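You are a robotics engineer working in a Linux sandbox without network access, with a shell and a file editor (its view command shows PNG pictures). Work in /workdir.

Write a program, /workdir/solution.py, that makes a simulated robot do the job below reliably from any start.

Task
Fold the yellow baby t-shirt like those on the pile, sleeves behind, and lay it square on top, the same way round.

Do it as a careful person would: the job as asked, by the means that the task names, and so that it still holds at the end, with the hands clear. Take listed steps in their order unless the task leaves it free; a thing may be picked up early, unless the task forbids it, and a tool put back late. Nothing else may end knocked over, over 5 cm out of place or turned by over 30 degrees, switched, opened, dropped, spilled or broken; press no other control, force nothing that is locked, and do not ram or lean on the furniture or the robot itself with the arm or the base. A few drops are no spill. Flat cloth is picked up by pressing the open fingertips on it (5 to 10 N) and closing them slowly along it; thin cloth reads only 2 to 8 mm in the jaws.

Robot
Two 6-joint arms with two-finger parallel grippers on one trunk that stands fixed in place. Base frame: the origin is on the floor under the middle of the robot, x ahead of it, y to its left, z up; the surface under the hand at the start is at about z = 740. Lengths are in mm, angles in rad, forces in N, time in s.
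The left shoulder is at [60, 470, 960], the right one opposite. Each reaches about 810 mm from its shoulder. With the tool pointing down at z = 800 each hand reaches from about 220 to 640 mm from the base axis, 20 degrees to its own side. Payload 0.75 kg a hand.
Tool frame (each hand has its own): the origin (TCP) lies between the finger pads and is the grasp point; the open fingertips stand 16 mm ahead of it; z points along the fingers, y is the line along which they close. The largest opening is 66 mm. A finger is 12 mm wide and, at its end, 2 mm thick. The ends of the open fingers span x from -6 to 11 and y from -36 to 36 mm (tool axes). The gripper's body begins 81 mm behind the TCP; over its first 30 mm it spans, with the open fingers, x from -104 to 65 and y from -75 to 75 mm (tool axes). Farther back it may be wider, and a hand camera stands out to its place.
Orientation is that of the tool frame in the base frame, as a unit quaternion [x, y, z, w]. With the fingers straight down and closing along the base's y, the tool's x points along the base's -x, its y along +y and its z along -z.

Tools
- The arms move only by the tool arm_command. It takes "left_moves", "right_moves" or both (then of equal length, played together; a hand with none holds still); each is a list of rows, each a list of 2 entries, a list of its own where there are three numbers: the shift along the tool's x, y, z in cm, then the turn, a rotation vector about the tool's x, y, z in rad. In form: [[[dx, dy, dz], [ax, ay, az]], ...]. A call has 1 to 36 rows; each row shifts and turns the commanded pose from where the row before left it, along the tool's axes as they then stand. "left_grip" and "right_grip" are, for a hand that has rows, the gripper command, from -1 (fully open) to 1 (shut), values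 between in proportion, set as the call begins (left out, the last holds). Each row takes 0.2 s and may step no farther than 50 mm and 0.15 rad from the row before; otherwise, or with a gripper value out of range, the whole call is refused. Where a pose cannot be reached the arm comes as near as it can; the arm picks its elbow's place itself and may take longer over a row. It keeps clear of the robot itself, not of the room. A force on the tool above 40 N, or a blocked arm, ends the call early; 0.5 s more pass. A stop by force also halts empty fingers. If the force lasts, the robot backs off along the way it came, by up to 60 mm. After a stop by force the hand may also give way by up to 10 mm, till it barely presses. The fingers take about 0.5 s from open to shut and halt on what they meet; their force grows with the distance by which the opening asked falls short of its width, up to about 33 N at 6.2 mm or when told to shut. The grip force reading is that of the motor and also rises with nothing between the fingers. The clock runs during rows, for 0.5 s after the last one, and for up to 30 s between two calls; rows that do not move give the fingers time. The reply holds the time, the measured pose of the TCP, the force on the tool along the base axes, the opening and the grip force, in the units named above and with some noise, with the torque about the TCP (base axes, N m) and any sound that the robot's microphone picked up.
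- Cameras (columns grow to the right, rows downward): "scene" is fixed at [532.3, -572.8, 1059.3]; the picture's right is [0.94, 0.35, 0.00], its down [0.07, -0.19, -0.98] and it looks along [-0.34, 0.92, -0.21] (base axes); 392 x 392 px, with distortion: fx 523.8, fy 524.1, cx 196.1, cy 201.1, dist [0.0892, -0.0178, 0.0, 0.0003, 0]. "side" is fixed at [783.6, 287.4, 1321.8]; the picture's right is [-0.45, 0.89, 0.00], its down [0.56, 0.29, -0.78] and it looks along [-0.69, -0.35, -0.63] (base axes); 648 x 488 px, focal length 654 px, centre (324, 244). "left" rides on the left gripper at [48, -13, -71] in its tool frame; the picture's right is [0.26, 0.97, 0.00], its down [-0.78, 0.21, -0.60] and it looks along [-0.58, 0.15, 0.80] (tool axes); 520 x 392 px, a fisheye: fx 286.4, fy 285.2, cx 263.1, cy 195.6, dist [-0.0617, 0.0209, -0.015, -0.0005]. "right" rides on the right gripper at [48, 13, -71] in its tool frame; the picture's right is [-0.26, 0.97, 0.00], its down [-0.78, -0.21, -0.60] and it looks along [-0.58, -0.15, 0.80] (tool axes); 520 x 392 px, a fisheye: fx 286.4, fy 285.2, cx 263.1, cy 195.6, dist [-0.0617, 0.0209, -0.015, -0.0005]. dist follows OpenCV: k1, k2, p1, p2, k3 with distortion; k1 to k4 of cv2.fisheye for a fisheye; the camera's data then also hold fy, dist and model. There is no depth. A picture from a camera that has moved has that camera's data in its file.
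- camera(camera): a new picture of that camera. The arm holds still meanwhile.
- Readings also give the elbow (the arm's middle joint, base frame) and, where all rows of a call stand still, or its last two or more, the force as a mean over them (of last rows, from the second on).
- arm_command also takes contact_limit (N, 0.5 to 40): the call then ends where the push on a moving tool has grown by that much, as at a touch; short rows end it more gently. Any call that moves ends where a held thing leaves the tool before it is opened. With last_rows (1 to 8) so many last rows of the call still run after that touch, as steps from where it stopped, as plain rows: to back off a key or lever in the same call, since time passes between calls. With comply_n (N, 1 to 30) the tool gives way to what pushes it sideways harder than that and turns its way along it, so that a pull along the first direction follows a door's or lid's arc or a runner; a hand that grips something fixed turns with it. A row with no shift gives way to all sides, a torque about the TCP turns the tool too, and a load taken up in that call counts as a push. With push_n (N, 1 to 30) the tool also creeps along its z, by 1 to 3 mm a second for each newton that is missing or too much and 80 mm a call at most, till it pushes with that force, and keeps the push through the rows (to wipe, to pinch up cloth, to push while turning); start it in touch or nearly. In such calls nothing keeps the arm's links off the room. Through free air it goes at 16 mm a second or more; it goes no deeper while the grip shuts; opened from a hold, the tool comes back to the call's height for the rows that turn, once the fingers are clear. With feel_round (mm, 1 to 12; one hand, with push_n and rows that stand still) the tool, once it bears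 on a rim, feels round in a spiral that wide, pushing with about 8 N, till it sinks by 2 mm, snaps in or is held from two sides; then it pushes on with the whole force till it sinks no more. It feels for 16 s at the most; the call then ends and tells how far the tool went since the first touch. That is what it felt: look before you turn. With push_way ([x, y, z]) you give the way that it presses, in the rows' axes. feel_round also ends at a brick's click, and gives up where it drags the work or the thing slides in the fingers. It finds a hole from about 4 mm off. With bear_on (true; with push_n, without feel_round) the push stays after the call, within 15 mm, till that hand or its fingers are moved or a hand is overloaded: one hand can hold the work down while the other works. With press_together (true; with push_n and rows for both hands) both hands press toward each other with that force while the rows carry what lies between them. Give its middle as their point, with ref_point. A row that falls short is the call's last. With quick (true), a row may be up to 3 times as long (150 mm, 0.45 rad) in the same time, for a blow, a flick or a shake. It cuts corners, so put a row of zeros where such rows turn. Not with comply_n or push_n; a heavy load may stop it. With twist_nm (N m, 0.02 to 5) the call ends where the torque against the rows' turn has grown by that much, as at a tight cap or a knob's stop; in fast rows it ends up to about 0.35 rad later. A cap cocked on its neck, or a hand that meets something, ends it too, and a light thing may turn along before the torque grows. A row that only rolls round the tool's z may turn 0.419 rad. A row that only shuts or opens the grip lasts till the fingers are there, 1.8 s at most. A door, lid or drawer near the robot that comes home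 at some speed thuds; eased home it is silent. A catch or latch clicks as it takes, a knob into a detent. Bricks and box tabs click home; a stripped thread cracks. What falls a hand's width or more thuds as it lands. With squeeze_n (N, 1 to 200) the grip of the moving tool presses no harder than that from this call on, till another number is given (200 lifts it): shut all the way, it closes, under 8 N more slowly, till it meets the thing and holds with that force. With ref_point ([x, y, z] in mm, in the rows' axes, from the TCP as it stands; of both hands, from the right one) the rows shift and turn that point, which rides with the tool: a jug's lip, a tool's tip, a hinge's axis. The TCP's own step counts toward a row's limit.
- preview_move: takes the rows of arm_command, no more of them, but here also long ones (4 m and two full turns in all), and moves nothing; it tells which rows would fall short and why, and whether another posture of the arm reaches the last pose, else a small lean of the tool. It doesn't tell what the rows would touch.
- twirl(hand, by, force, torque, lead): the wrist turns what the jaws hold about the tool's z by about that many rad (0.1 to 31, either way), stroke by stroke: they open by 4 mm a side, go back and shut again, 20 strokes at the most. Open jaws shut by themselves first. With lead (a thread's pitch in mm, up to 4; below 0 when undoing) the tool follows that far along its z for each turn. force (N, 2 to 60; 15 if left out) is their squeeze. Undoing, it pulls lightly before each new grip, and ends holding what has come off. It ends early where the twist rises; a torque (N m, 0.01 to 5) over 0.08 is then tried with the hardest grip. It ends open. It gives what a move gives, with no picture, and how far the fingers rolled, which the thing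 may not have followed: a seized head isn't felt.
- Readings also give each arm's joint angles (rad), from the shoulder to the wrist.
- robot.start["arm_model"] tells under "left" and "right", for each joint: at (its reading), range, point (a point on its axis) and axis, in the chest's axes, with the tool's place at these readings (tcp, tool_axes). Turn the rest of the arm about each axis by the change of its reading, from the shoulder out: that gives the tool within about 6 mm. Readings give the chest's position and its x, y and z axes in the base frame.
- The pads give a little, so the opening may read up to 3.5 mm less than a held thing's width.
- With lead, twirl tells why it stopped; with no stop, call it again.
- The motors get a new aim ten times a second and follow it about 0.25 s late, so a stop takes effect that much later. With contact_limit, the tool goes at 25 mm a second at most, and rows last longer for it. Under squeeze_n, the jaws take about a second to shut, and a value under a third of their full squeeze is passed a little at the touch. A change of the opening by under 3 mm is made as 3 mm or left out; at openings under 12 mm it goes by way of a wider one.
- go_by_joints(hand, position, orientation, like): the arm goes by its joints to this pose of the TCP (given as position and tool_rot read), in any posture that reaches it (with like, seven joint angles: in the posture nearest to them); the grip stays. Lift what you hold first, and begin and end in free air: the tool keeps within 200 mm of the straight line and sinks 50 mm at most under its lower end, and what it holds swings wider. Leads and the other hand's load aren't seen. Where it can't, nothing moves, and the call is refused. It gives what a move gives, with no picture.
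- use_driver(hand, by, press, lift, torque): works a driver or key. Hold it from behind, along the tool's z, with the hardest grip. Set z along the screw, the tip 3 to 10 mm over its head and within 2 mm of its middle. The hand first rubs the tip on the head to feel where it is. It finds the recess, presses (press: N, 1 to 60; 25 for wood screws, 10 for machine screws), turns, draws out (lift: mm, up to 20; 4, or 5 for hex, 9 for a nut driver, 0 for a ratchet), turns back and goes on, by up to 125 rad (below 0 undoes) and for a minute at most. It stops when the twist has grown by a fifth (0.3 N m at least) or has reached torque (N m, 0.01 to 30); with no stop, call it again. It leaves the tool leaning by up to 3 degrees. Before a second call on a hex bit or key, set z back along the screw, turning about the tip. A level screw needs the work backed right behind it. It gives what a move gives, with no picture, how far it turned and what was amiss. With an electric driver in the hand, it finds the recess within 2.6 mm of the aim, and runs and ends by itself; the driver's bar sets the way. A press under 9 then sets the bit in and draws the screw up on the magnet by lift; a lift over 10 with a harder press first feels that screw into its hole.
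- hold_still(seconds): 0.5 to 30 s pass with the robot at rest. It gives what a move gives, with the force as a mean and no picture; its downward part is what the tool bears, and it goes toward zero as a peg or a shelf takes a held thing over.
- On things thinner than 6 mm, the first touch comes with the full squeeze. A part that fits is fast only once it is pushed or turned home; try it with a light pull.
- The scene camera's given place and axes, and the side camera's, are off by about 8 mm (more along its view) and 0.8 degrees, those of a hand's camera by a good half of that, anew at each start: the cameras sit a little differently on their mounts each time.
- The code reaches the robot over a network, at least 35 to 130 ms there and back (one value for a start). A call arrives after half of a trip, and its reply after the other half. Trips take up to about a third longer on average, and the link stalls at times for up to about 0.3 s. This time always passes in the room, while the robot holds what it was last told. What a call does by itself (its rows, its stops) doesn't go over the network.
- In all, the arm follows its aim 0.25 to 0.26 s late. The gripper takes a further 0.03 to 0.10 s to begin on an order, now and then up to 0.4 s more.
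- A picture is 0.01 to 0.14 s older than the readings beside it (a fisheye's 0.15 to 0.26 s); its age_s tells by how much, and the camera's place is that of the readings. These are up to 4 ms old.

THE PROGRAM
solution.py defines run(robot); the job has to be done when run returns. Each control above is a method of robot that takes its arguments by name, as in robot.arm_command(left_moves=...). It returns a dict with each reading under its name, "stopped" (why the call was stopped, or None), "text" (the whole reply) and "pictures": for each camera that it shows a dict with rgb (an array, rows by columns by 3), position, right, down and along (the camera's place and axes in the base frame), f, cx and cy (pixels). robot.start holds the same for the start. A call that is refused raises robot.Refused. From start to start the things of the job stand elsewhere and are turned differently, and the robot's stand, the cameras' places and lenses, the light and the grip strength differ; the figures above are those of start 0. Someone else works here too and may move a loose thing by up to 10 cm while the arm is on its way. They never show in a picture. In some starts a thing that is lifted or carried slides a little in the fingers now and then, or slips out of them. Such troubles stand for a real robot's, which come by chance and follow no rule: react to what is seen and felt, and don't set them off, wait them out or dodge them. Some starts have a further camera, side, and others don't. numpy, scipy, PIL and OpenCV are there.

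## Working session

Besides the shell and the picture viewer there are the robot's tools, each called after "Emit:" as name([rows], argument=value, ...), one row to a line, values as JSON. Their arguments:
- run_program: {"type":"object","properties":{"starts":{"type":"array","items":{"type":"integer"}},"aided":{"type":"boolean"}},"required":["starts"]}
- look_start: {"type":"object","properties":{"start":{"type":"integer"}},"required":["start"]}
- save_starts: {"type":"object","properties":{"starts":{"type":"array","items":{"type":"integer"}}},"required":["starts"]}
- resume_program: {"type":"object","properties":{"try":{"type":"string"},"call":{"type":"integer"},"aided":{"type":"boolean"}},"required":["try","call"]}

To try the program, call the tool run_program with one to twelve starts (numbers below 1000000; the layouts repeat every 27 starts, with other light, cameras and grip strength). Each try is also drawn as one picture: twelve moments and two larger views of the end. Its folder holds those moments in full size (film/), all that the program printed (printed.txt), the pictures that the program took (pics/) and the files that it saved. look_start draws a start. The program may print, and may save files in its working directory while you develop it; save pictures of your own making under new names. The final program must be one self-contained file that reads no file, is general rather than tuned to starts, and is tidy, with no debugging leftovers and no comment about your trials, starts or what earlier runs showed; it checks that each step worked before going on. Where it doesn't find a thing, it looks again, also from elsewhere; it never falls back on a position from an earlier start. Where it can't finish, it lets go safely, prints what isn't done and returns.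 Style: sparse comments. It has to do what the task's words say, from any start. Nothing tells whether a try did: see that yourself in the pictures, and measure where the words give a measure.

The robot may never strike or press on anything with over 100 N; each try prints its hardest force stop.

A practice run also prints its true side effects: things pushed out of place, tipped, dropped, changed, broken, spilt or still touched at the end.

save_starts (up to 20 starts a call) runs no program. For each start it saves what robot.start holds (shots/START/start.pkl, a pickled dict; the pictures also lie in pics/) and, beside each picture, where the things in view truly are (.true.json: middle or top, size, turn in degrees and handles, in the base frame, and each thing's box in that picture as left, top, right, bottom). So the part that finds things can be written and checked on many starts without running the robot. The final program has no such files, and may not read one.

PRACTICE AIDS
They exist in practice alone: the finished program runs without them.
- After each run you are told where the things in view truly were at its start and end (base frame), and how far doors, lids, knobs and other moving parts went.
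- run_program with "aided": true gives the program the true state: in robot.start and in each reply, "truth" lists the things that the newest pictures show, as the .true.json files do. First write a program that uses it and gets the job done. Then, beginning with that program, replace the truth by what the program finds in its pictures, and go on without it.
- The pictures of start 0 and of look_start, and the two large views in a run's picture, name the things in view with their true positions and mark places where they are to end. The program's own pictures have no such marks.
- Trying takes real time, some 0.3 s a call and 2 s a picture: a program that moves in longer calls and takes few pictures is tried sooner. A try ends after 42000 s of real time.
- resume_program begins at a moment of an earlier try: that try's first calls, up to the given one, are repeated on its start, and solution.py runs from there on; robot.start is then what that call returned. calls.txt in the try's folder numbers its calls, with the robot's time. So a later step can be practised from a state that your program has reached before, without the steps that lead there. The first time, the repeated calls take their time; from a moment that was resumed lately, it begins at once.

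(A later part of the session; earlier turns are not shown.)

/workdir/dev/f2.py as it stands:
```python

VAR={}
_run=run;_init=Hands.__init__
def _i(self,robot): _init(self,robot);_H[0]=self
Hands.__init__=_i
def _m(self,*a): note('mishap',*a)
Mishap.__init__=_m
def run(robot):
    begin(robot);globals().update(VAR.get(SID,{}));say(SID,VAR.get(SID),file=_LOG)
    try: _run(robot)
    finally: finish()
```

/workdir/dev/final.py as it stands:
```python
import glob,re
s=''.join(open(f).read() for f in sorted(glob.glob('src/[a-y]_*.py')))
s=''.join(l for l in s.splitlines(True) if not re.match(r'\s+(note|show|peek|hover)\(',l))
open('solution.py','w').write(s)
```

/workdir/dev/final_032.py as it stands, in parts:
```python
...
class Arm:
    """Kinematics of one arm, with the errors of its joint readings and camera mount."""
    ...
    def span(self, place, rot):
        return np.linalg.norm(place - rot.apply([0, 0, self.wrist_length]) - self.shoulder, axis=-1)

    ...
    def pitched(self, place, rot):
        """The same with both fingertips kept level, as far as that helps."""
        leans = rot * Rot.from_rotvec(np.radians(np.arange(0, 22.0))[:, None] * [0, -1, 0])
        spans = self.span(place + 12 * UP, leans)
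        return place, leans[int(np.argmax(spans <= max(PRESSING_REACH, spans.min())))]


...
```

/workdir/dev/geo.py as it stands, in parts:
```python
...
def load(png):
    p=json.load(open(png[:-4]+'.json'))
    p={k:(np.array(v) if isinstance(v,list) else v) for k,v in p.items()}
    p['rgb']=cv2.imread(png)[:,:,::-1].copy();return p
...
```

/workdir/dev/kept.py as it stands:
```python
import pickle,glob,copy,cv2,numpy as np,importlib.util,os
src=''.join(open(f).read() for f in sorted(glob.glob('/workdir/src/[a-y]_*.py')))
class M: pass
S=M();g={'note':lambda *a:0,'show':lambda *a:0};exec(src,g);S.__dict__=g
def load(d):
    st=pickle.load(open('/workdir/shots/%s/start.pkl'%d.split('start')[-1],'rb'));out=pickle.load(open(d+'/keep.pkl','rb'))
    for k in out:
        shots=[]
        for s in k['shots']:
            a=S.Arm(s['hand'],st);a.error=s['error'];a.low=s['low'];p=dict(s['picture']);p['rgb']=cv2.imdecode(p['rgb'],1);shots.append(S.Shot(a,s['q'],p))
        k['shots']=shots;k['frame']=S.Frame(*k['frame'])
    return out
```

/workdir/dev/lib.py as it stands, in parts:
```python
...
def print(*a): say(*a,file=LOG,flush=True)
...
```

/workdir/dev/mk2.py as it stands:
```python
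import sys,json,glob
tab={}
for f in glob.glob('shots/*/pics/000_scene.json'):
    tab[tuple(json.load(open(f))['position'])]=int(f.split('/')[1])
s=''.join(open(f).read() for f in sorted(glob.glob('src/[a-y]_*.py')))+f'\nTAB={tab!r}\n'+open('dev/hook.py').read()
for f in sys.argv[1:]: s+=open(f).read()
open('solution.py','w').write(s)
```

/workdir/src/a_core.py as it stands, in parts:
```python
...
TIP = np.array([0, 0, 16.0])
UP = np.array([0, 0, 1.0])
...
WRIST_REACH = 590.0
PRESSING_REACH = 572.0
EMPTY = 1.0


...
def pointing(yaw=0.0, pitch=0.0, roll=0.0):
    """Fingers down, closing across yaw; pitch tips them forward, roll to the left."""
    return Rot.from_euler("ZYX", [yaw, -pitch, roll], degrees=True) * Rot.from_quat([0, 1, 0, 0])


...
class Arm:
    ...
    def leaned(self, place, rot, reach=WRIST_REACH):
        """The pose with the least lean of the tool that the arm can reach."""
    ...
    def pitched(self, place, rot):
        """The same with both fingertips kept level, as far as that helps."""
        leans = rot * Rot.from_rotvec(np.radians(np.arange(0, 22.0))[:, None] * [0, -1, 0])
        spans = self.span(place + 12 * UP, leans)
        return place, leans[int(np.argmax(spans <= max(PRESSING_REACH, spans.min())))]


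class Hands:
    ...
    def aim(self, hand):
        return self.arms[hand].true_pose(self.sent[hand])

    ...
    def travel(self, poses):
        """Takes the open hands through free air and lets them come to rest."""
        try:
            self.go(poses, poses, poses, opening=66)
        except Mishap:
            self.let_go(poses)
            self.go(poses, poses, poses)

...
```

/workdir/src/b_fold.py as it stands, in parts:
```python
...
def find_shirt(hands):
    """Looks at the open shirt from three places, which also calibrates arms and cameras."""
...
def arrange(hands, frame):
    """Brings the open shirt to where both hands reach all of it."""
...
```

```bash
cd /workdir; cat dev/hook.py; ls shots | tr '\n' ' '; grep -n "note(\|show(\|peek(\|hover(" src/*.py | cut -c1-170
```

```text
import json as _json, time as _time
say=print
_LOG=open('log.txt','w');_ims=[];_H=[None];SID=None
def _f(x):
    if isinstance(x,Frame): return '<%.0f %.0f %.1f>'%(*x.origin,x.heading)
    if isinstance(x,dict): return ' '.join('%s:%s'%(k[0],_f(v)) for k,v in x.items())
        if len(x)==12 and isinstance(x,np.ndarray): x=np.r_[np.degrees(x[:9]),x[9:]]
        return '['+' '.join(map(_f,x))+']'
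    if isinstance(x,(float,np.floating)): return ('%.2f' if abs(x)<1 else '%.1f' if abs(x)<10 else '%.0f')%x
    return str(x)
_last=['']
def note(*a):
    _last[0]=a[0]
    s=' '.join(map(_f,a));say('##',s,file=_LOG,flush=True)
    if a[0] in('strip','laid','mishap'): say(s)
def show(shots,frame,height,tag=''):
    u=np.arange(400,-80,-1.5);v=np.arange(240,-240,-1.5)
    g=np.stack(np.meshgrid(u,v,indexing='ij'),-1)@frame.axes+frame.origin;g=np.dstack([g,np.full(g.shape[:2],TABLE+height)])
    acc=0;W=1e-6
    for s in shots:
        w=s.sample((~s.hidden).astype('f4'),g)*(0.02+1/(1+np.exp(np.clip(-np.sign(s.arm.shoulder[1])*v/6,-20,20))))[None]
        rgb=s.sample(s.picture['rgb'],g).astype('f4');rgb=rgb*190/np.percentile(s.picture['rgb'].reshape(-1,3),80,axis=0).max()
        acc=acc+rgb*w[...,None];W=W+w
    im=np.clip(acc/W[...,None],0,255).astype('u1')
    for y in (-81.5,0,81.5): im[::5,int((240-y)/1.5)]=(255,0,0)
    for x in range(0,400,100): im[int((400-x)/1.5),::6]=(0,0,255)
    cv2.putText(im,'%s t%.0f'%(SID,_H[0].now['time']),(3,14),0,.5,(0,0,160),1,cv2.LINE_AA)
    _ims.append(im);cv2.imwrite('top%02d_%s.png'%(len(_ims),_last[0]),im[:,:,::-1]);peek()
def peek():
    r=_H[0].robot;c='side' if 'side' in r.start['pictures'] else 'scene';x=r.camera(camera=c)
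    for t in x.get('truth') or []:
        if 'shirt' in t['name']: say('   T',{k:t[k] for k in t if k not in ('name','box','size','tilt','foot_top_z')},file=_LOG)
_cmd=Hands.command
def _command(self,rows,opening=None,**o):
    try: return _cmd(self,rows,opening,**o)
    finally: _report(self,rows,o)
def _report(self,rows,o):
    ok=not self.now['stopped'];s='t=%.1f n%d %s'%(self.now['time'],len(next(iter(rows.values()))),'push' if 'push_n' in o else '')
    for h in rows:
        p,R=self.tip(h);a,Q=self.aim(h)
        s+=' | %s %s lv %.1f F%s op %.1f'%(h[0],p.round().astype(int),np.degrees(R.apply([0,1,0])[2]),np.round(self.now[h+'_wrist_force']).astype(int),self.opening(h))
    extra=[l for l in self.now['text'].split('\n') if not l.startswith(('time:','left_','right_','chest ','left joints','right joints')) and 'stops so far' not in l]
    say(s,*extra,file=_LOG,flush=True)
    if extra or not ok: say('!t%.0f'%self.now['time'],end=' ')
Hands.command=_command
def begin(robot):
    global SID
    SID=TAB.get(tuple(float(x) for x in robot.start['pictures']['scene']['position']));_H[0]=Hands(robot);return _H[0]
def finish(): say('time',_H[0].now['time'])

import pickle as _pk
_KEEP=[]
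def _pack(shots): return [dict(hand='left' if s.arm.shoulder[1]>0 else 'right',q=s.q,error=s.arm.error.copy(),low=s.arm.low,picture={k:(cv2.imencode('.png',v)[1] if k=='rgb' else v) for k,v in s.picture.items()}) for s in shots]
def keep(tag,shots,**k):
    _KEEP.append(dict(tag=tag,t=_H[0].now['time'],shots=_pack(shots),**k));_pk.dump(_KEEP,open('keep.pkl','wb'))
def hover(shape,shots,frame):
    f,a=shape.match(shots,frame);l=_last[0];note('hover',shape.colour,a,frame.local(f.origin),wrap(f.heading-frame.heading));_last[0]=l
    keep('hover',shots,colour=shape.colour,outline=shape.outline,height=shape.height,frame=(*frame.origin,frame.heading))
_show=show
def show(shots,frame,height):
    keep(_last[0],shots,frame=(*frame.origin,frame.heading),height=height);_show(shots,frame,height)

_go=Hands.go
def _go2(self,*st,**k):
    _go(self,*st,**k);say('      e',*[(self.tip(h)[0]-self.aim(h)[0]).round().astype(int) for h in st[0]],file=_LOG,flush=True)
Hands.go=_go2
0 1 10 100 101 102 103 104 105 106 107 11 119 12 13 14 146 15 16 17 173 18 19 2 20 200 21 22 227 23 24 25 254 26 27 28 281 29 3 30 308 32 33 335 35 36 362 38 389 39 4 416 42 43 44 443 47 470 49 497 5 50 524 54 55 551 56 58 6 61 64 65 67 68 7 72 73 79 8 80 81 82 83 84 85 86 87 88 89 9 90 92 94 95 96 97 98 99 src/a_core.py:230:        note("held", [self.opening(h) for h in HANDS])
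src/a_core.py:289:        hover(shape, shots, frame)
src/b_fold.py:64:            note("calibration", agreement, frame, [a.error for a in hands.arms.values()])
src/b_fold.py:77:        note("again", agreement, found)
src/b_fold.py:79:            show(shots, found, 9)
src/b_fold.py:101:        note("bite", {h: (hands.opening(h), hands.tip(h)[0] - poses[h][0]) for h in todo})
src/b_fold.py:184:            note("side%d" % (1.5 + sign / 2), [[seen.side(s, u - 15, u + 15) for u in (25, 100, 180, 250, 310)] for s in (1, -1) if s <= sign])
src/c_pile.py:33:            note("pile", agreement, frame)
src/c_pile.py:100:            note("stack", agreement, frame)
src/c_pile.py:101:            show(shots, frame.moved(-160, 0), PILE_TOP + 14)
src/c_pile.py:125:        note("table", low - 2)
src/c_pile.py:139:            note("push", end, way, offset)
src/d_lay.py:38:    note("laid", cloth.end(-1, -55, 55, 80), cloth.end(1, -60, 60, 85), [[cloth.side(s, u - 12, u + 12) for u in (-65, -30, 10, 50)] for s in (1, -1)])
src/d_lay.py:39:    show(cloth.shots, cloth.frame.moved(-160, 0), PILE_TOP + 14)
src/d_lay.py:52:            note("strip", strip.frame, [sum(strip.side(s, u - 15, u + 15) for s in (1, -1)) for u in (25, 100, 180, 250, 310)])
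src/d_lay.py:53:            show(strip.shots, strip.frame, 9)
```

Emit:
save_starts(starts=[2711])

```text
shots/2711: start.pkl, pics/000_scene.true.json, pics/000_right.true.json, pics/000_left.true.json, pics/000_side.true.json
```

```bash
cd /workdir; cat > dev/v8.py <<'E'

def fold_and_stack(hands, pile):
    arrange(hands, find_shirt(hands))
E
python3 dev/mk2.py dev/f2.py dev/v8.py
```

```text
(no output)
```

Emit:
run_program(starts=[2711], aided=true)

```text
start 2711: the program ran to its end; ended at 39 s after 44 calls; force stops 0; side effects: none; picture: runs/034_start2711/film.png
truly, at the start (base frame, mm): baby t-shirt middle [414.0, 14.0, 742.0], its own corners (two of the hem, then the upper outer ends) [[235.0, 153.0, 742.0], [229.0, -116.0, 744.0], [496.0, -197.0, 743.0], [506.0, 221.0, 743.0]], the middle of its top edge [574.0, 10.0, 742.0], 100% lying open; folded baby t-shirt middle [405.0, -369.0, 770.0], turned -97.0 degrees; folded baby t-shirt middle [401.0, -383.0, 750.0], turned -100.0 degrees
truly, at the end (base frame, mm): baby t-shirt middle [414.0, 14.0, 742.0], its own corners (two of the hem, then the upper outer ends) [[235.0, 153.0, 742.0], [229.0, -116.0, 744.0], [496.0, -197.0, 743.0], [506.0, 221.0, 743.0]], the middle of its top edge [574.0, 10.0, 742.0], 100% lying open; folded baby t-shirt middle [405.0, -369.0, 770.0], turned -97.0 degrees; folded baby t-shirt middle [401.0, -383.0, 750.0], turned -100.0 degrees
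!t13 mishap a hand fell short of its aim
!t22 !t23 mishap a hand fell short of its aim
!t32 !t33 mishap a hand fell short of its aim
time 38.4
```

```bash
cd /workdir; python3 dev/final.py; cut -c1-420 runs/033_start2711/log.txt | head -70
```

```text
cut: runs/033_start2711/log.txt: No such file or directory
```

```bash
cd /workdir; cut -c1-620 runs/034_start2711/log.txt | head -50
```

```text
2711 None
t=3.4 n14  | l [ 407  184 1001] lv -0.5 F[-7  5 -3] op 66.0 | r [ 411 -184  999] lv 0.1 F[3 3 2] op 66.0
      e [-3 -1  1] [ 1  1 -1]
t=5.3 n6  | l [421 131 886] lv -0.3 F[ 1 -1  1] op 66.0 | r [ 420 -133  886] lv 0.2 F[2 3 0] op 66.0
      e [ 1 -4  1] [0 2 0]
t=8.8 n14  | l [ 342  127 1008] lv -8.8 F[ 1 -1 -2] op 66.0 | r [ 342 -127 1012] lv 9.0 F[ 0  0 -3] op 66.0
      e [  2   2 -12] [ 2 -2 -8]
## calibration 0.82 <234 21 -2.0> [[-0.61 -0.47 0.14 2.1 -1.4 0.45 -0.05 0.14 0.09 0.42 -0.67 -2.2] [-0.20 1.3 -1.7 -1.0 1.8 0.10 0.04 0.16 0.10 1.3 -1.8 2.2]]
t=11.7 n10  | l [511 159 828] lv -0.7 F[-1  0  2] op 66.0 | r [277 115 824] lv -0.4 F[-2 -9  1] op 66.0
      e [-1 -6  3] [ 1 -1 -1]
## hover yellow 0.72 [-4.7 2.8] -0.71
t=13.0 n3  | l [513 159 756] lv -0.5 F[1 0 2] op 37.9 | r [279 120 782] lv 0.4 F[-1 -7  5] op 37.9 right hand out of reach, approached as far as the arm can: row 3 (row 3: the arm would meet the robot's body; short by 18.0 mm and 0.0 rad)
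## mishap a hand fell short of its aim
t=13.9 n1  | l [513 158 755] lv -0.8 F[ 0 -1  2] op 33.1 | r [279 120 782] lv 0.4 F[-2 -9  6] op 33.1
      e [ 2 -7  3] [0 0 0]
t=15.1 n3  | l [505 163 835] lv -0.3 F[ 0  0 -3] op 33.1 | r [279 113 824] lv -1.5 F[ 0  0 -3] op 33.1
      e [ -6  -2 -15] [  1  -7 -26]
t=16.2 n3  | l [507 165 923] lv -0.2 F[ 0  0 -3] op 66.0 | r [281 115 912] lv -0.7 F[ 0  1 -3] op 66.0
      e [ -5  -1 -17] [  2  -5 -28]
t=18.4 n8  | l [ 353  155 1015] lv -9.7 F[ 4 -4 -1] op 66.0 | r [ 349  -99 1003] lv 8.2 F[ 0  0 -3] op 66.0
      e [ 3  0 -5] [ -1  -4 -17]
## again 0.88 <233 21 -2.0>
   T {'centre': [414.0, 14.0, 742.0], 'corners': [[496.0, -197.0, 743.0], [506.0, 221.0, 743.0], [235.0, 153.0, 742.0], [229.0, -116.0, 744.0]], 'top_z': 749.0, 'own_corners': [[235.0, 153.0, 742.0], [229.0, -116.0, 744.0], [496.0, -197.0, 743.0], [506.0, 221.0, 743.0]], 'lies_open': 1.0, 'neck': [574.0, 10.0, 742.0]}
   T {'centre': [405.0, -369.0, 770.0], 'yaw': -97.0}
   T {'centre': [401.0, -383.0, 750.0], 'yaw': -100.0}
t=21.1 n9  | l [511 159 830] lv -0.7 F[ 0 -1  2] op 66.0 | r [271 111 815] lv -0.7 F[-1 -9  0] op 66.0
      e [ 0 -6  5] [ -3  -5 -10]
## hover yellow 0.70 [-4.3 0.95] -0.10
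t=22.2 n3  | l [511 159 777] lv -0.8 F[ 2 -1  2] op 37.9 | r [273 115 783] lv -0.1 F[-2 -7  7] op 37.9 right hand out of reach, approached as far as the arm can: row 2 (row 2: the arm would meet the robot's body; short by 13.0 mm and 0.0 rad)
t=22.9 n1  | l [512 159 758] lv -0.8 F[1 0 3] op 37.9 | r [273 115 783] lv -0.1 F[-2 -8  6] op 37.9 right hand out of reach, approached as far as the arm can: row 1 (row 1: the arm would meet the robot's body; short by 32.0 mm and 0.0 rad)
## mishap a hand fell short of its aim
t=23.9 n1  | l [511 160 757] lv -0.6 F[-2  1  1] op 33.1 | r [274 115 783] lv -0.0 F[-2 -9  7] op 33.1
      e [ 0 -5  5] [0 0 0]
t=25.1 n3  | l [505 165 834] lv 0.1 F[ 0 -1 -4] op 33.1 | r [274 110 826] lv -2.0 F[ 0  0 -3] op 33.1
      e [ -5   0 -16] [  1  -5 -24]
t=26.3 n3  | l [507 164 923] lv -0.1 F[ 0  0 -4] op 66.0 | r [274 111 915] lv -1.6 F[ 0  0 -3] op 66.0
      e [ -4  -1 -17] [  1  -3 -25]
t=28.5 n8  | l [ 353  155 1012] lv -9.2 F[ 3 -2  0] op 66.0 | r [ 352  -97 1003] lv 8.2 F[ 0  0 -3] op 66.0
      e [ 3  0 -8] [  2  -2 -17]
## again 0.89 <233 21 -2.0>
   T {'centre': [414.0, 14.0, 742.0], 'corners': [[496.0, -197.0, 743.0], [506.0, 221.0, 743.0], [235.0, 153.0, 742.0], [229.0, -116.0, 744.0]], 'top_z': 749.0, 'own_corners': [[235.0, 153.0, 742.0], [229.0, -116.0, 744.0], [496.0, -197.0, 743.0], [506.0, 221.0, 743.0]], 'lies_open': 1.0, 'neck': [574.0, 10.0, 742.0]}
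   T {'centre': [405.0, -369.0, 770.0], 'yaw': -97.0}
   T {'centre': [401.0, -383.0, 750.0], 'yaw': -100.0}
t=31.1 n9  | l [512 159 831] lv -0.7 F[ 1 -1  3] op 66.0 | r [272 114 820] lv -0.6 F[ -1 -11   1] op 66.0
      e [ 2 -6  6] [-2 -2 -5]
## hover yellow 0.71 [-3.8 1.4] -0.21
t=32.2 n3  | l [513 159 775] lv -0.7 F[2 0 2] op 37.9 | r [274 117 783] lv -0.3 F[0 1 4] op 37.9 right hand out of reach, approached as far as the arm can: row 2 (row 2: the arm would meet the robot's body; short by 10.0 mm and 0.0 rad)
t=33.0 n1  | l [512 160 757] lv -0.6 F[ 1 -1  2] op 37.9 | r [274 118 783] lv -0.1 F[ 0 -1  4] op 37.9 right hand out of reach, approached as far as the arm can: row 1 (row 1: the arm would meet the robot's body; short by 30.0 mm and 0.0 rad)
## mishap a hand fell short of its aim
t=33.9 n1  | l [511 159 755] lv -0.9 F[1 0 2] op 33.1 | r [274 118 783] lv 0.2 F[-1  5  6] op 33.1
```

```bash
cd /workdir; grep -h "robot's body" runs/*/log.txt | wc -l; grep -l "robot's body" runs/*/log.txt; grep -h "robot's body" runs/02[5-9]*/log.txt runs/03[01]*/log.txt | cut -c1-260; grep -n "preview" dev/*.py | head
```

```text
8
runs/013_start281/log.txt
runs/021_start68/log.txt
runs/034_start2711/log.txt
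dev/e3.py:8:        t=robot.preview_move(left_moves=rows)['text'];return 'short' not in t,t
```

```bash
cd /workdir; grep -h "robot's body" runs/013_start281/log.txt runs/021_start68/log.txt | cut -c1-330; cat dev/e3.py
cat > dev/v9.py <<'E'

def fold_and_stack(hands, pile):
    robot=hands.robot
    hands.travel({"left": (np.array([400,330,1000.]),pointing(0,0)),"right":(np.array([330,0,860.]),pointing(0,0))})
    def ok(h,p,rot):
        a,R=hands.aim(h);a=a-R.apply(TIP)
        row=[[(R.inv().apply(p-rot.apply(TIP)-a)/10).tolist(),(R.inv()*rot).as_rotvec().tolist()]]
        t=robot.preview_move(**{h+'_moves':row})['text'];return 'short' not in t,t
    first=True
    for y,z,yaw,pitch in [(60,740,0,0),(60,740,0,10),(60,740,0,20),(60,740,15,0),(60,740,15,10),(60,740,15,20),(60,740,-15,10),(60,740,30,10),(60,770,15,10),(60,800,15,10),(60,725,15,10),(-60,740,15,10),(-60,740,-15,10),(115,740,15,10),(115,740,15,0),(60,740,0,-10)]:
        lo,hi=150,342
        for _ in range(6):
            x=(lo+hi)/2
            p,rot=hands.arms['right'].leaned(np.array([x,y,z],float),pointing(yaw,pitch))
            g,t=ok('right',p,rot)
            if first: print(t[:400]);first=False
            if g: hi=x
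            else: lo=x;why=t
        print(y,z,yaw,pitch,hi,rot.apply([0,0,1]).round(2),why[:110])
E
python3 dev/mk2.py dev/f2.py dev/v9.py
```

```text
lay   t=101.5 | l [241 -11 762] e[ 6 -2  5] 0.9 F[0 0 3] op 7.7 | r [ 250 -126  761] e[6 2 4] 1.2 F[ 1 -1  2] op 3.0  left hand out of reach, approached as far as the arm can: row 11 (row 11: the arm would meet the robot's body; short by 3.0 mm and 0.0 rad)
t=223.8 n9  | r [ 284 -465  754] e[0 0 0] 0.0 F[ 2 -2 -2] op 65.7 right hand out of reach, approached as far as the arm can: row 1 (row 1: the arm would meet the robot's body; short by 13.0 mm and 0.035 rad)
t=227.8 n1  | r [ 284 -467  761] e[0 0 0] 0.0 F[1 0 3] op 65.7 right hand out of reach, approached as far as the arm can: row 1 (row 1: the arm would meet the robot's body; short by 10.0 mm and 0.017 rad)
def run(robot):
    b=Bot(robot)
    b.go(left=(A(340,0,850),ori()),right=(A(330,-380,950),ori()),grip=0,step=45)
    def ok(p,R):
        p0,R0=b.cmd['left'];m=A(340,0,800);rows=[]
        for p1,R1 in [(m,R),(p,R)]:
            rows.append([(R0.inv().apply(p1-R1.apply(TIP)-p0+R0.apply(TIP))/10).tolist(),(R0.inv()*R1).as_rotvec().tolist()]);p0,R0=p1,R1
        t=robot.preview_move(left_moves=rows)['text'];return 'short' not in t,t
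    for yaw,pitch,roll in [(0,-30,0),(0,-20,0),(0,-10,0),(0,0,0),(0,10,0),(0,20,0),(-30,0,0),(-30,10,0),(-30,20,0),(-30,30,0),(-60,0,0),(-60,20,0),(-60,35,0),(-90,0,0),(-90,25,0),(-179,0,0),(-179,10,0),(-179,-10,0),(0,0,-20),(0,0,-40)]:
        o=[]
        for z in (733,790):
            lo,hi=170,340
            while hi-lo>6:
                m=(lo+hi)/2
                g,t=ok(A(m,0,z),ori(yaw,pitch,roll))
                if g: hi=m
                else: lo=m;last=t
            o.append(round(hi))
        print(yaw,pitch,roll,o,last[38:90])
```

Emit:
run_program(starts=[2711], aided=true)

```text
start 2711: the program ran to its end; ended at 6 s after 97 calls; force stops 0; side effects: none; picture: runs/035_start2711/film.png
truly, at the start (base frame, mm): baby t-shirt middle [414.0, 14.0, 742.0], its own corners (two of the hem, then the upper outer ends) [[235.0, 153.0, 742.0], [229.0, -116.0, 744.0], [496.0, -197.0, 743.0], [506.0, 221.0, 743.0]], the middle of its top edge [574.0, 10.0, 742.0], 100% lying open; folded baby t-shirt middle [405.0, -369.0, 770.0], turned -97.0 degrees; folded baby t-shirt middle [401.0, -383.0, 750.0], turned -100.0 degrees
truly, at the end (base frame, mm): baby t-shirt middle [414.0, 14.0, 742.0], its own corners (two of the hem, then the upper outer ends) [[235.0, 153.0, 742.0], [229.0, -116.0, 744.0], [496.0, -197.0, 743.0], [506.0, 221.0, 743.0]], the middle of its top edge [574.0, 10.0, 742.0], 100% lying open; folded baby t-shirt middle [405.0, -369.0, 770.0], turned -97.0 degrees; folded baby t-shirt middle [401.0, -383.0, 750.0], turned -100.0 degrees; pack of baby wipes middle [730.0, 430.0, 766.0], turned -96.0 degrees
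every row is in reach
60 740 0 0 201.0 [ 0.  0. -1.] right hand would fall short: row 1 (row 1: the arm would meet the robot's body; short by 6.0 mm and 0.0 rad; n
60 740 0 10 249.0 [ 0.17  0.   -0.98] right hand would fall short: row 1 (row 1: the arm would meet the robot's body; short by 5.0 mm and 0.0 rad; n
60 740 0 20 270.0 [ 0.34  0.   -0.94] right hand would fall short: row 1 (row 1: the arm would meet the robot's body; short by 4.0 mm and 0.0 rad; n
60 740 15 0 216.0 [ 0.  0. -1.] right hand would fall short: row 1 (row 1: the arm would meet the robot's body; short by 6.0 mm and 0.0 rad; n
60 740 15 10 252.0 [ 0.17  0.04 -0.98] right hand would fall short: row 1 (row 1: the arm would meet the robot's body; short by 4.0 mm and 0.0 rad; n
60 740 15 20 270.0 [ 0.33  0.09 -0.94] right hand would fall short: row 1 (row 1: the arm would meet the robot's body; short by 4.0 mm and 0.017 rad;
60 740 -15 10 246.0 [ 0.17 -0.04 -0.98] right hand would fall short: row 1 (row 1: the arm would meet the robot's body; short by 4.0 mm and 0.0 rad; n
60 740 30 10 246.0 [ 0.15  0.09 -0.98] right hand would fall short: row 1 (row 1: the arm would meet the robot's body; short by 5.0 mm and 0.017 rad;
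60 770 15 10 219.0 [ 0.17  0.04 -0.98] right hand would fall short: row 1 (row 1: the arm would meet the robot's body; short by 4.0 mm and 0.0 rad; n
60 800 15 10 201.0 [ 0.17  0.04 -0.98] right hand would fall short: row 1 (row 1: the arm would meet the robot's body; short by 5.0 mm and 0.017 rad;
60 725 15 10 255.0 [ 0.17  0.04 -0.98] right hand would fall short: row 1 (row 1: the arm would meet the robot's body; short by 7.0 mm and 0.017 rad;
-60 740 15 10 252.0 [ 0.17  0.04 -0.98] right hand would fall short: row 1 (row 1: the arm would meet the robot's body; short by 5.0 mm and 0.017 rad;
-60 740 -15 10 246.0 [ 0.17 -0.04 -0.98] right hand would fall short: row 1 (row 1: the arm would meet the robot's body; short by 5.0 mm and 0.017 rad;
115 740 15 10 255.0 [ 0.18  0.08 -0.98] right hand would fall short: row 1 (row 1: the arm would meet the robot's body; short by 3.0 mm and 0.0 rad; n
115 740 15 0 219.0 [ 0.02  0.07 -1.  ] right hand would fall short: row 1 (row 1: the arm would meet the robot's body; short by 4.0 mm and 0.0 rad; n
60 740 0 -10 192.0 [-0.17  0.   -0.98] right hand would fall short: row 1 (row 1: the arm would meet the robot's body; short by 3.0 mm and 0.0 rad; n
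time 2.2
```

```bash
cd /workdir; python3 dev/final.py
```

```text
(no output)
```

```bash
cd /workdir; python3 - <<'E'
import re
s=open('dev/v9.py').read()
s=re.sub(r"in \[\(60,740,0,0\).*?\]:\n","in [(115,735,15,5),(115,735,15,15),(115,735,15,25),(115,735,15,30),(115,735,15,35),(115,735,15,40),(135,735,16,31),(135,735,0,31),(135,735,30,31),(135,760,16,31),(135,780,16,31),(135,725,16,31)]:\n",s,flags=re.S)
s=s.replace(",why[:110])",",why[40:85])")
open('dev/v9.py','w').write(s)
E
python3 - <<'E'
import pickle,numpy as np,sys
sys.path.insert(0,'/workdir')
import importlib.util
sp=importlib.util.spec_from_file_location('s','/workdir/dev/final_032.py');S=importlib.util.module_from_spec(sp);sp.loader.exec_module(S)
st=pickle.load(open('/workdir/shots/2711/start.pkl','rb'))
a=S.Arm('right',st)
for p,yaw,pitch in [((277,120,740),13,10.4),((301,138,740),16,10),((287,138,740),16,10),((287,118,740),16,10),((320,150,740),16,10),((300,90,740),16,10)]:
    p=np.array(p,float);q,r=a.pitched(p,S.pointing(yaw,pitch));q2,r2=a.leaned(q,r)
    print(p,S.pointing(yaw,pitch).apply([0,0,1]).round(2),r.apply([0,0,1]).round(2),a.span(p,S.pointing(yaw,pitch)).round(),a.span(q,r).round(),r2.apply([0,0,1]).round(2))
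E
python3 dev/mk2.py dev/f2.py dev/v9.py
```

```text
[277. 120. 740.] [ 0.18  0.04 -0.98] [ 0.51  0.12 -0.85] 608.0 576.0 [ 0.51  0.12 -0.85]
[301. 138. 740.] [ 0.17  0.05 -0.98] [ 0.5   0.14 -0.86] 632.0 594.0 [ 0.5   0.16 -0.85]
[287. 138. 740.] [ 0.17  0.05 -0.98] [ 0.5   0.14 -0.86] 627.0 591.0 [ 0.5   0.15 -0.86]
[287. 118. 740.] [ 0.17  0.05 -0.98] [ 0.5   0.14 -0.86] 608.0 571.0 [ 0.5   0.14 -0.86]
[320. 150. 740.] [ 0.17  0.05 -0.98] [ 0.5   0.14 -0.86] 650.0 610.0 [ 0.53  0.23 -0.81]
[300.  90. 740.] [ 0.17  0.05 -0.98] [ 0.28  0.08 -0.96] 586.0 572.0 [ 0.28  0.08 -0.96]
```

Emit:
run_program(starts=[2711], aided=true)

```text
start 2711: the program ran to its end; ended at 5 s after 73 calls; force stops 0; side effects: none; picture: runs/036_start2711/film.png
truly, at the start (base frame, mm): baby t-shirt middle [414.0, 14.0, 742.0], its own corners (two of the hem, then the upper outer ends) [[235.0, 153.0, 742.0], [229.0, -116.0, 744.0], [496.0, -197.0, 743.0], [506.0, 221.0, 743.0]], the middle of its top edge [574.0, 10.0, 742.0], 100% lying open; folded baby t-shirt middle [405.0, -369.0, 770.0], turned -97.0 degrees; folded baby t-shirt middle [401.0, -383.0, 750.0], turned -100.0 degrees
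truly, at the end (base frame, mm): baby t-shirt middle [414.0, 14.0, 742.0], its own corners (two of the hem, then the upper outer ends) [[235.0, 153.0, 742.0], [229.0, -116.0, 744.0], [496.0, -197.0, 743.0], [506.0, 221.0, 743.0]], the middle of its top edge [574.0, 10.0, 742.0], 100% lying open; folded baby t-shirt middle [405.0, -369.0, 770.0], turned -97.0 degrees; folded baby t-shirt middle [401.0, -383.0, 750.0], turned -100.0 degrees; pack of baby wipes middle [730.0, 430.0, 766.0], turned -96.0 degrees
every row is in reach
115 735 15 5 246.0 [ 0.1   0.08 -0.99] 1: the arm would meet the robot's body; short
115 735 15 15 264.0 [ 0.25  0.07 -0.97] 1: the arm would meet the robot's body; short
115 735 15 25 273.0 [ 0.41  0.11 -0.91] 1: the arm would meet the robot's body; short
115 735 15 30 279.0 [ 0.48  0.13 -0.87] 1: the arm would meet the robot's body; short
115 735 15 35 285.0 [ 0.55  0.15 -0.82] 1: the arm would meet the robot's body; short
115 735 15 40 288.0 [ 0.62  0.17 -0.77] 1: the arm would meet the robot's body; short
135 735 16 31 279.0 [ 0.5   0.14 -0.86] 1: the arm would meet the robot's body; short
135 735 0 31 285.0 [ 0.56  0.12 -0.82] 1: the arm would meet the robot's body; short
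135 735 30 31 276.0 [ 0.45  0.26 -0.86] 1: the arm would meet the robot's body; short
135 760 16 31 282.0 [ 0.5   0.14 -0.86] 1: the arm would meet the robot's body; short
135 780 16 31 246.0 [ 0.5   0.14 -0.86] 1: the arm would meet the robot's body; short
135 725 16 31 279.0 [ 0.5   0.14 -0.86] 1: the arm would meet the robot's body; short
time 2.2
```

```bash
cd /workdir; python3 dev/final.py
```

```text
(no output)
```

```bash
cd /workdir; python3 - <<'E'
s=open('src/a_core.py').read()
old='''        """The same with both fingertips kept level, as far as that helps."""
        leans = rot * Rot.from_rotvec(np.radians(np.arange(0, 22.0))[:, None] * [0, -1, 0])
        spans = self.span(place + 12 * UP, leans)
'''
new='''        """The same with both fingertips kept level, as far as that helps and the robot's body leaves room."""
        leans = rot * Rot.from_rotvec(np.radians(np.arange(0, 22.0))[:, None] * [0, -1, 0])
        clear = place[0] - 75 * leans.apply(UP)[:, 0] > BODY_CLEARANCE
        spans = np.where(clear, self.span(place + 12 * UP, leans), np.inf)
'''
assert old in s
s=s.replace(old,new).replace("PRESSING_REACH = 572.0\n","PRESSING_REACH = 572.0\nBODY_CLEARANCE = 255.0\n")
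open('src/a_core.py','w').write(s)
import glob,cv2,numpy as np
ims=[]
for d in sorted(glob.glob('runs/032_*')):
    f=sorted(glob.glob(d+'/pics/*_right.png'))[-1]
    im=cv2.imread(f)
    b,g,r=[im[...,i].astype(float) for i in range(3)]
    m=((np.minimum(r,g)-b)/(r+1)>0.35)&(r>70)
    n,l,st,c=cv2.connectedComponentsWithStats(cv2.morphologyEx(m.astype('u1'),cv2.MORPH_OPEN,np.ones((3,3))))
    k=1+st[1:,4].argmax();x,y,w,h=st[k,:4];cx,cy=x+w//2,y+h//2
    p=cv2.copyMakeBorder(im,120,120,120,120,cv2.BORDER_CONSTANT)[cy+120-105:cy+120+105,cx+120-105:cx+120+105]
    p=cv2.resize(p[::-1,::-1],(350,350),interpolation=cv2.INTER_CUBIC);cv2.putText(p,d[-4:],(4,18),0,.6,(0,0,200),2)
    ims.append(p)
cv2.imwrite('dev/end032.png',np.vstack([np.hstack(ims[i:i+4]) for i in (0,4,8)]))
E
python3 dev/final.py
```

```text
(no output)
```

View /workdir/dev/end032.png

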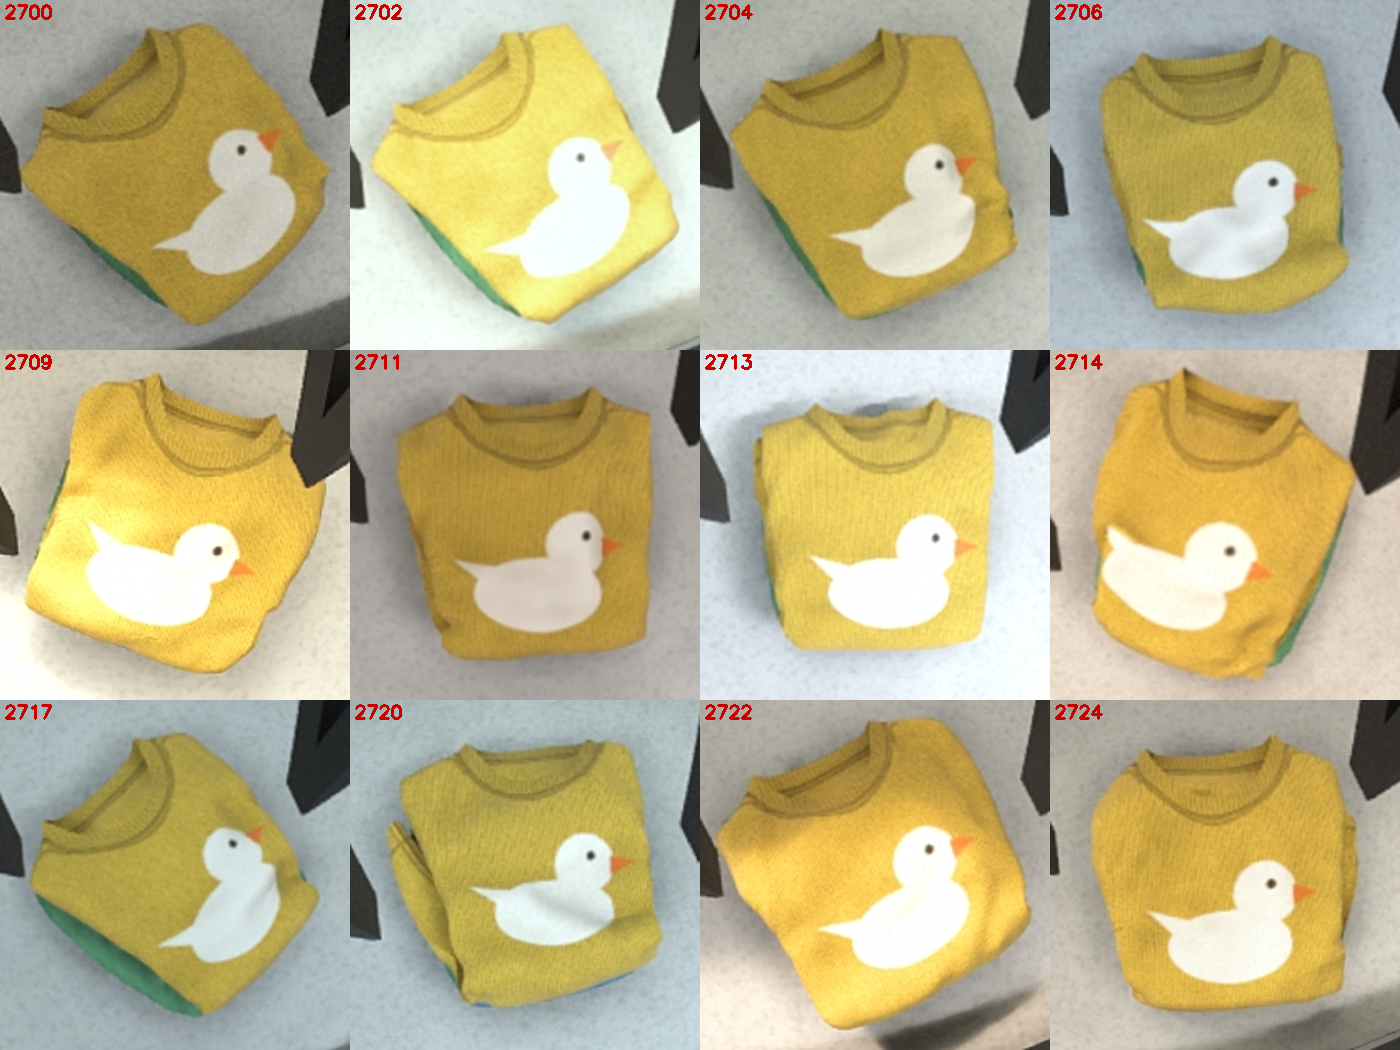

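```bash
cd /workdir; sed -n 84,112p runs/032_start2720/calls.txt | tr '\n' ';'; for d in runs/032_*; do echo; echo -n "$d "; cat $d/printed.txt | tr '\n' ' '; wc -l < $d/calls.txt | tr '\n' ' '; done; python3 - <<'E'
import cv2,numpy as np
d='/workdir/runs/032_start2720/'
ims=[cv2.imread(d+'pics/'+n+'.png')[::-1,::-1] for n in ('084_left','085_right','087_left','088_right','108_right')]
f=cv2.imread(d+'film/09_137s.png');ims.append(cv2.resize(f,(520,392)))
cv2.imwrite('/workdir/dev/v.png',np.vstack([np.hstack(ims[:3]),np.hstack(ims[3:])]))
E
cat dev/an6.py | head -60
```

```text
84 137.3 s arm_command;85 138.4 s arm_command;86 141.8 s arm_command;87 145.8 s arm_command;88 145.9 s camera;89 147.1 s arm_command;90 150.5 s arm_command;91 150.6 s camera;92 151.8 s arm_command;93 152.5 s arm_command;94 154.7 s arm_command;95 159.9 s arm_command;96 161.3 s arm_command;97 164.7 s arm_command;98 164.7 s camera;
runs/032_start2700 The shirt lies folded on the pile, within 8 mm of its edges and size. 97 
runs/032_start2702 The shirt lies folded on the pile, within 10 mm of its edges and size. 98 
runs/032_start2704 The shirt lies folded on the pile, within 15 mm of its edges and size. 85 
runs/032_start2706 The shirt lies folded on the pile, within 11 mm of its edges and size. 102 
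runs/032_start2709 The shirt lies folded on the pile, within 19 mm of its edges and size. 111 
runs/032_start2711 The shirt lies folded on the pile, within 12 mm of its edges and size. 179 
runs/032_start2713 The shirt lies folded on the pile, within 8 mm of its edges and size. 104 
runs/032_start2714 The shirt lies folded on the pile, within 19 mm of its edges and size. 113 
runs/032_start2717 The shirt lies folded on the pile, within 16 mm of its edges and size. 106 
runs/032_start2720 The shirt lies folded on the pile, within 17 mm of its edges and size. 98 
runs/032_start2722 The shirt lies folded on the pile, within 20 mm of its edges and size. 111 
runs/032_start2724 The shirt lies folded on the pile, within 20 mm of its edges and size. 103 import sys,glob,re,ast;sys.path.insert(0,'dev')
from kept import *
def duck(shot,frame,h):
    u=np.arange(170,300,1.);v=np.arange(-55,55,1.)
    c,o=S.top_view([shot],'yellow',frame,h,u,v)
    n,lab,st,cen=cv2.connectedComponentsWithStats((o>0).astype('u1'));k=1+np.argmax(st[1:,4]) if n>1 else 0
    return np.array([170+cen[k][1],cen[k][0]-55,170+np.percentile(np.nonzero(lab==k)[0],2)])
R=[]
for run in sys.argv[1:]:
  for d in sorted(glob.glob(f'runs/{run}_start*')):
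    L=open(d+'/log.txt').read().split('\n')
    if not any(l.startswith('## laid') for l in L): continue
    num=lambda l:list(map(float,re.findall(r'-?\d+\.?\d*',l)))
    i=max(k for k,l in enumerate(L) if l.startswith('## strip'));j=max(k for k,l in enumerate(L) if l.startswith('## laid'))
    st=num(L[i])+[0]*5;b=[l for l in L[i:j] if l.startswith('## bite')];k=L.index(b[0]);m=re.findall(r'\| \w \[([^\]]*)\]',L[k-1]);p=np.array([num(x) for x in m])
    f=S.Frame(*st[:3]);uv=f.local(p)
    u=ast.literal_eval(L[j+1][5:]);g=ast.literal_eval(L[j+2][5:]);pf=S.Frame(*g['centre'][:2],g['yaw']+90)
    t=ast.literal_eval(L[i+1][5:]);c=pf.local(np.array(u['corners']))
    n=pf.local(u['neck'])[1]-c[2:,1].mean()-f.local(t['neck'])[1]
    K=load(d);tags=[k['tag'] for k in K];s=tags.index('strip');hv=K[s+1]['shots']
    D=[duck(x,f,15) for x in hv];la=K[tags.index('laid')];fp=S.Footprint(la['shots'],la['frame'].moved(160,0),54)
    ang=np.degrees(np.arctan((fp.end(-1,-55,-30)-fp.end(-1,30,55))/85))
    R.append([uv[0,0]-uv[1,0],(D[1]-D[0])[2],(D[1]-D[0])[0],ang,n,len(b),la['frame'].heading-pf.heading])
    print(d[5:].replace('_start',':'),'du %.0f'%R[-1][0],'duck r-l',(D[1]-D[0]).round(),'rear ang %.0f'%ang,'skew %.0f'%n,len(b),'pile err %.1f'%R[-1][-1])
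R=np.array(R);R=R[R[:,5]==1];print(np.corrcoef(R[:,:5].T).round(2),R.mean(0).round(1),R.std(0).round(1))
```

View /workdir/dev/v.png

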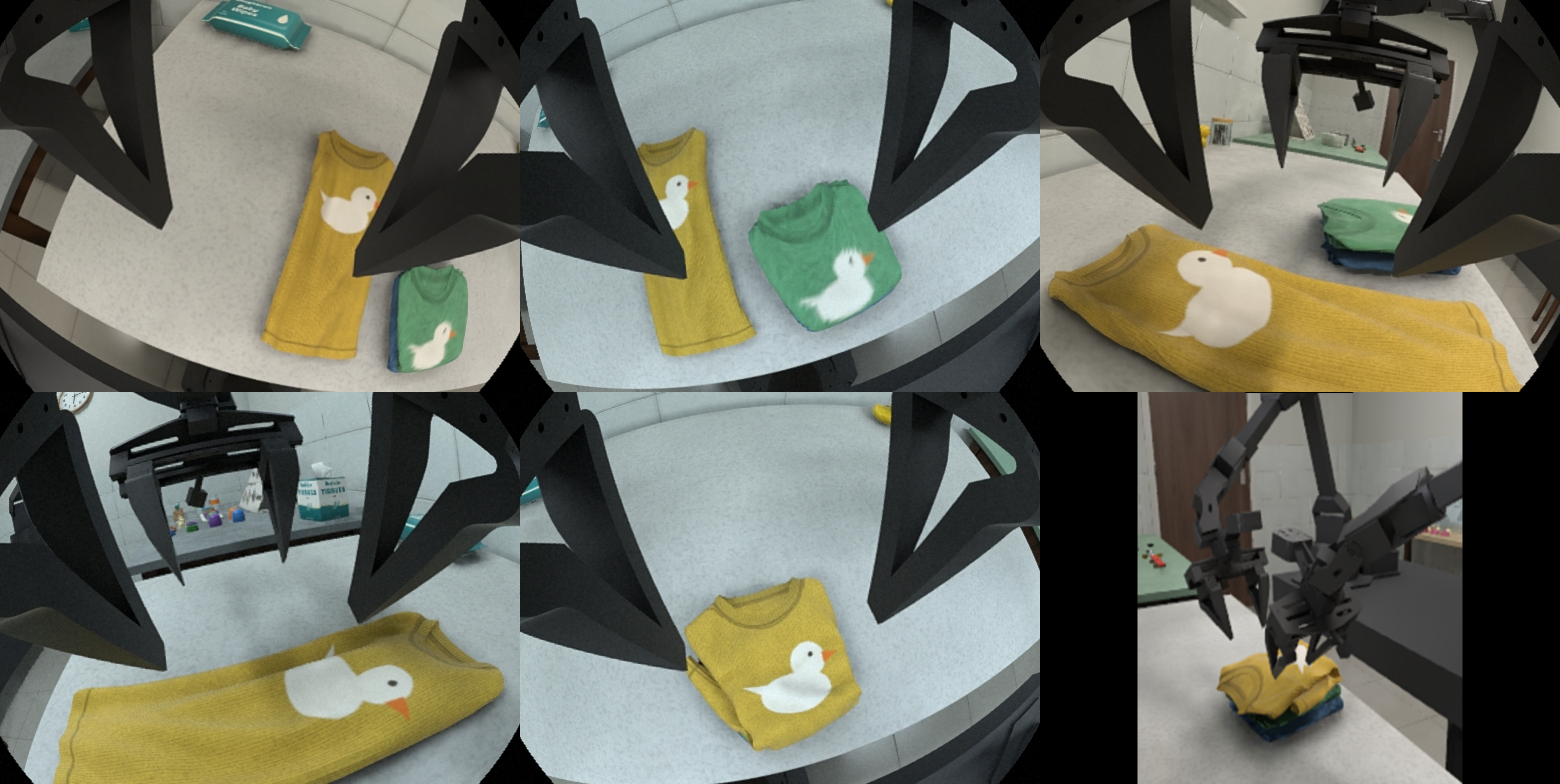

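```bash
cd /workdir; sed -n 68,86p runs/032_start2720/calls.txt | tr '\n' ';'; echo; python3 dev/an6.py 026 027 028 029 030 031 2>&1 | tail -75
```

```text
68 105.8 s arm_command;69 105.9 s camera;70 106.0 s camera;71 110.1 s arm_command;72 110.2 s camera;73 110.2 s camera;74 111.7 s arm_command;75 112.4 s arm_command;76 114.6 s arm_command;77 120.2 s arm_command;78 123.4 s arm_command;79 125.8 s arm_command;80 129.3 s arm_command;81 130.3 s arm_command;82 131.3 s arm_command;83 134.1 s arm_command;84 137.3 s arm_command;85 138.4 s arm_command;86 141.8 s arm_command;
026:85 du 1 duck r-l [ 4. 14. -1.] rear ang -13 skew -20 1 pile err 1.0
027:85 du 2 duck r-l [ 4. 14.  0.] rear ang -8 skew -3 1 pile err 1.0
028:85 du 2 duck r-l [ 4. 14. -1.] rear ang -8 skew -18 3 pile err 2.0
030:100 du 6 duck r-l [-0.  7. -2.] rear ang -1 skew -4 1 pile err 1.1
030:101 du 3 duck r-l [-2. 18.  1.] rear ang -7 skew -7 1 pile err 1.9
030:102 du 2 duck r-l [ 7. -1.  3.] rear ang -7 skew 16 1 pile err 1.8
030:103 du 1 duck r-l [-4. -4. -4.] rear ang 1 skew 4 1 pile err 1.1
030:104 du 2 duck r-l [5. 5. 3.] rear ang -4 skew -3 1 pile err 1.3
030:105 du 6 duck r-l [-7. 13. -5.] rear ang -1 skew 7 1 pile err 1.4
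030:106 du 2 duck r-l [ 2.  8. -2.] rear ang 0 skew 3 1 pile err 1.8
030:107 du 0 duck r-l [ 1.  1. -1.] rear ang -1 skew -2 1 pile err 1.1
030:96 du 4 duck r-l [ 9. -3.  5.] rear ang -5 skew 9 1 pile err 1.9
030:97 du 5 duck r-l [-7. 25. -6.] rear ang -3 skew 3 1 pile err 1.5
030:98 du 3 duck r-l [ 1. 31.  1.] rear ang -1 skew -6 3 pile err 0.8
030:99 du -1 duck r-l [ 4.  9. -1.] rear ang 0 skew 13 1 pile err 1.8
[[ 1.   -0.2  -0.43  0.04  0.06]
 [-0.2   1.    0.89 -0.44  0.1 ]
 [-0.43  0.89  1.   -0.41  0.09]
 [ 0.04 -0.44 -0.41  1.    0.53]
 [ 0.06  0.1   0.09  0.53  1.  ]] [ 2.5 -0.8  1.1 -3.8  1.2  1.   1.4] [2.  3.1 4.9 3.9 9.  0.  0.3]
```

Emit:
save_starts(starts=[2720])

```text
shots/2720: start.pkl, pics/000_scene.true.json, pics/000_right.true.json, pics/000_left.true.json, pics/000_side.true.json
```

```bash
cd /workdir; python3 dev/mk2.py dev/f2.py
```

```text
(no output)
```

Emit:
run_program(starts=[2711,2720], aided=true)

```text
start 2711: the program ran to its end; ended at 218 s after 138 calls; force stops 0; side effects: none; picture: runs/038_start2711/film.png
truly, at the start (base frame, mm): baby t-shirt middle [414.0, 14.0, 742.0], its own corners (two of the hem, then the upper outer ends) [[235.0, 153.0, 742.0], [229.0, -116.0, 744.0], [496.0, -197.0, 743.0], [506.0, 221.0, 743.0]], the middle of its top edge [574.0, 10.0, 742.0], 100% lying open; folded baby t-shirt middle [405.0, -369.0, 770.0], turned -97.0 degrees; folded baby t-shirt middle [401.0, -383.0, 750.0], turned -100.0 degrees
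truly, at the end (base frame, mm): baby t-shirt middle [404.0, -368.0, 794.0], its own corners (two of the hem, then the upper outer ends) [[476.0, -334.0, 784.0], [450.0, -427.0, 784.0], [466.0, -387.0, 781.0], [458.0, -411.0, 792.0]], the middle of its top edge [495.0, -371.0, 782.0], 29% lying open; folded baby t-shirt middle [409.0, -366.0, 770.0], turned -102.0 degrees; folded baby t-shirt middle [407.0, -377.0, 750.0], turned -102.0 degrees; rubber duck middle [750.0, -410.0, 778.0], turned -125.0 degrees
strip <290 57 -5.0> [131 134 132 138 140]
laid -91 85 [[69 69 81 89] [65 79 89 91]]
The shirt lies folded on the pile, within 17 mm of its edges and size.
time 217.9

start 2720: the program ran to its end; ended at 167 s after 105 calls; force stops 0; side effects: none; picture: runs/038_start2720/film.png
truly, at the start (base frame, mm): baby t-shirt middle [457.0, -86.0, 742.0], its own corners (two of the hem, then the upper outer ends) [[244.0, -10.0, 742.0], [322.0, -268.0, 744.0], [602.0, -261.0, 743.0], [480.0, 139.0, 743.0]], the middle of its top edge [611.0, -39.0, 742.0], 100% lying open; folded baby t-shirt middle [518.0, -491.0, 770.0], turned -87.0 degrees; folded baby t-shirt middle [516.0, -499.0, 750.0], turned -90.0 degrees
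truly, at the end (base frame, mm): baby t-shirt middle [508.0, -493.0, 795.0], its own corners (two of the hem, then the upper outer ends) [[567.0, -456.0, 792.0], [540.0, -542.0, 785.0], [541.0, -507.0, 784.0], [559.0, -518.0, 787.0]], the middle of its top edge [600.0, -493.0, 781.0], 28% lying open; folded baby t-shirt middle [512.0, -489.0, 770.0], turned -91.0 degrees; folded baby t-shirt middle [511.0, -493.0, 750.0], turned -92.0 degrees
strip <266 47 -3.2> [124 122 124 126 134]
laid -93 87 [[62 65 69 81] [69 77 83 85]]
The shirt lies folded on the pile, within 9 mm of its edges and size.
time 166.5
```

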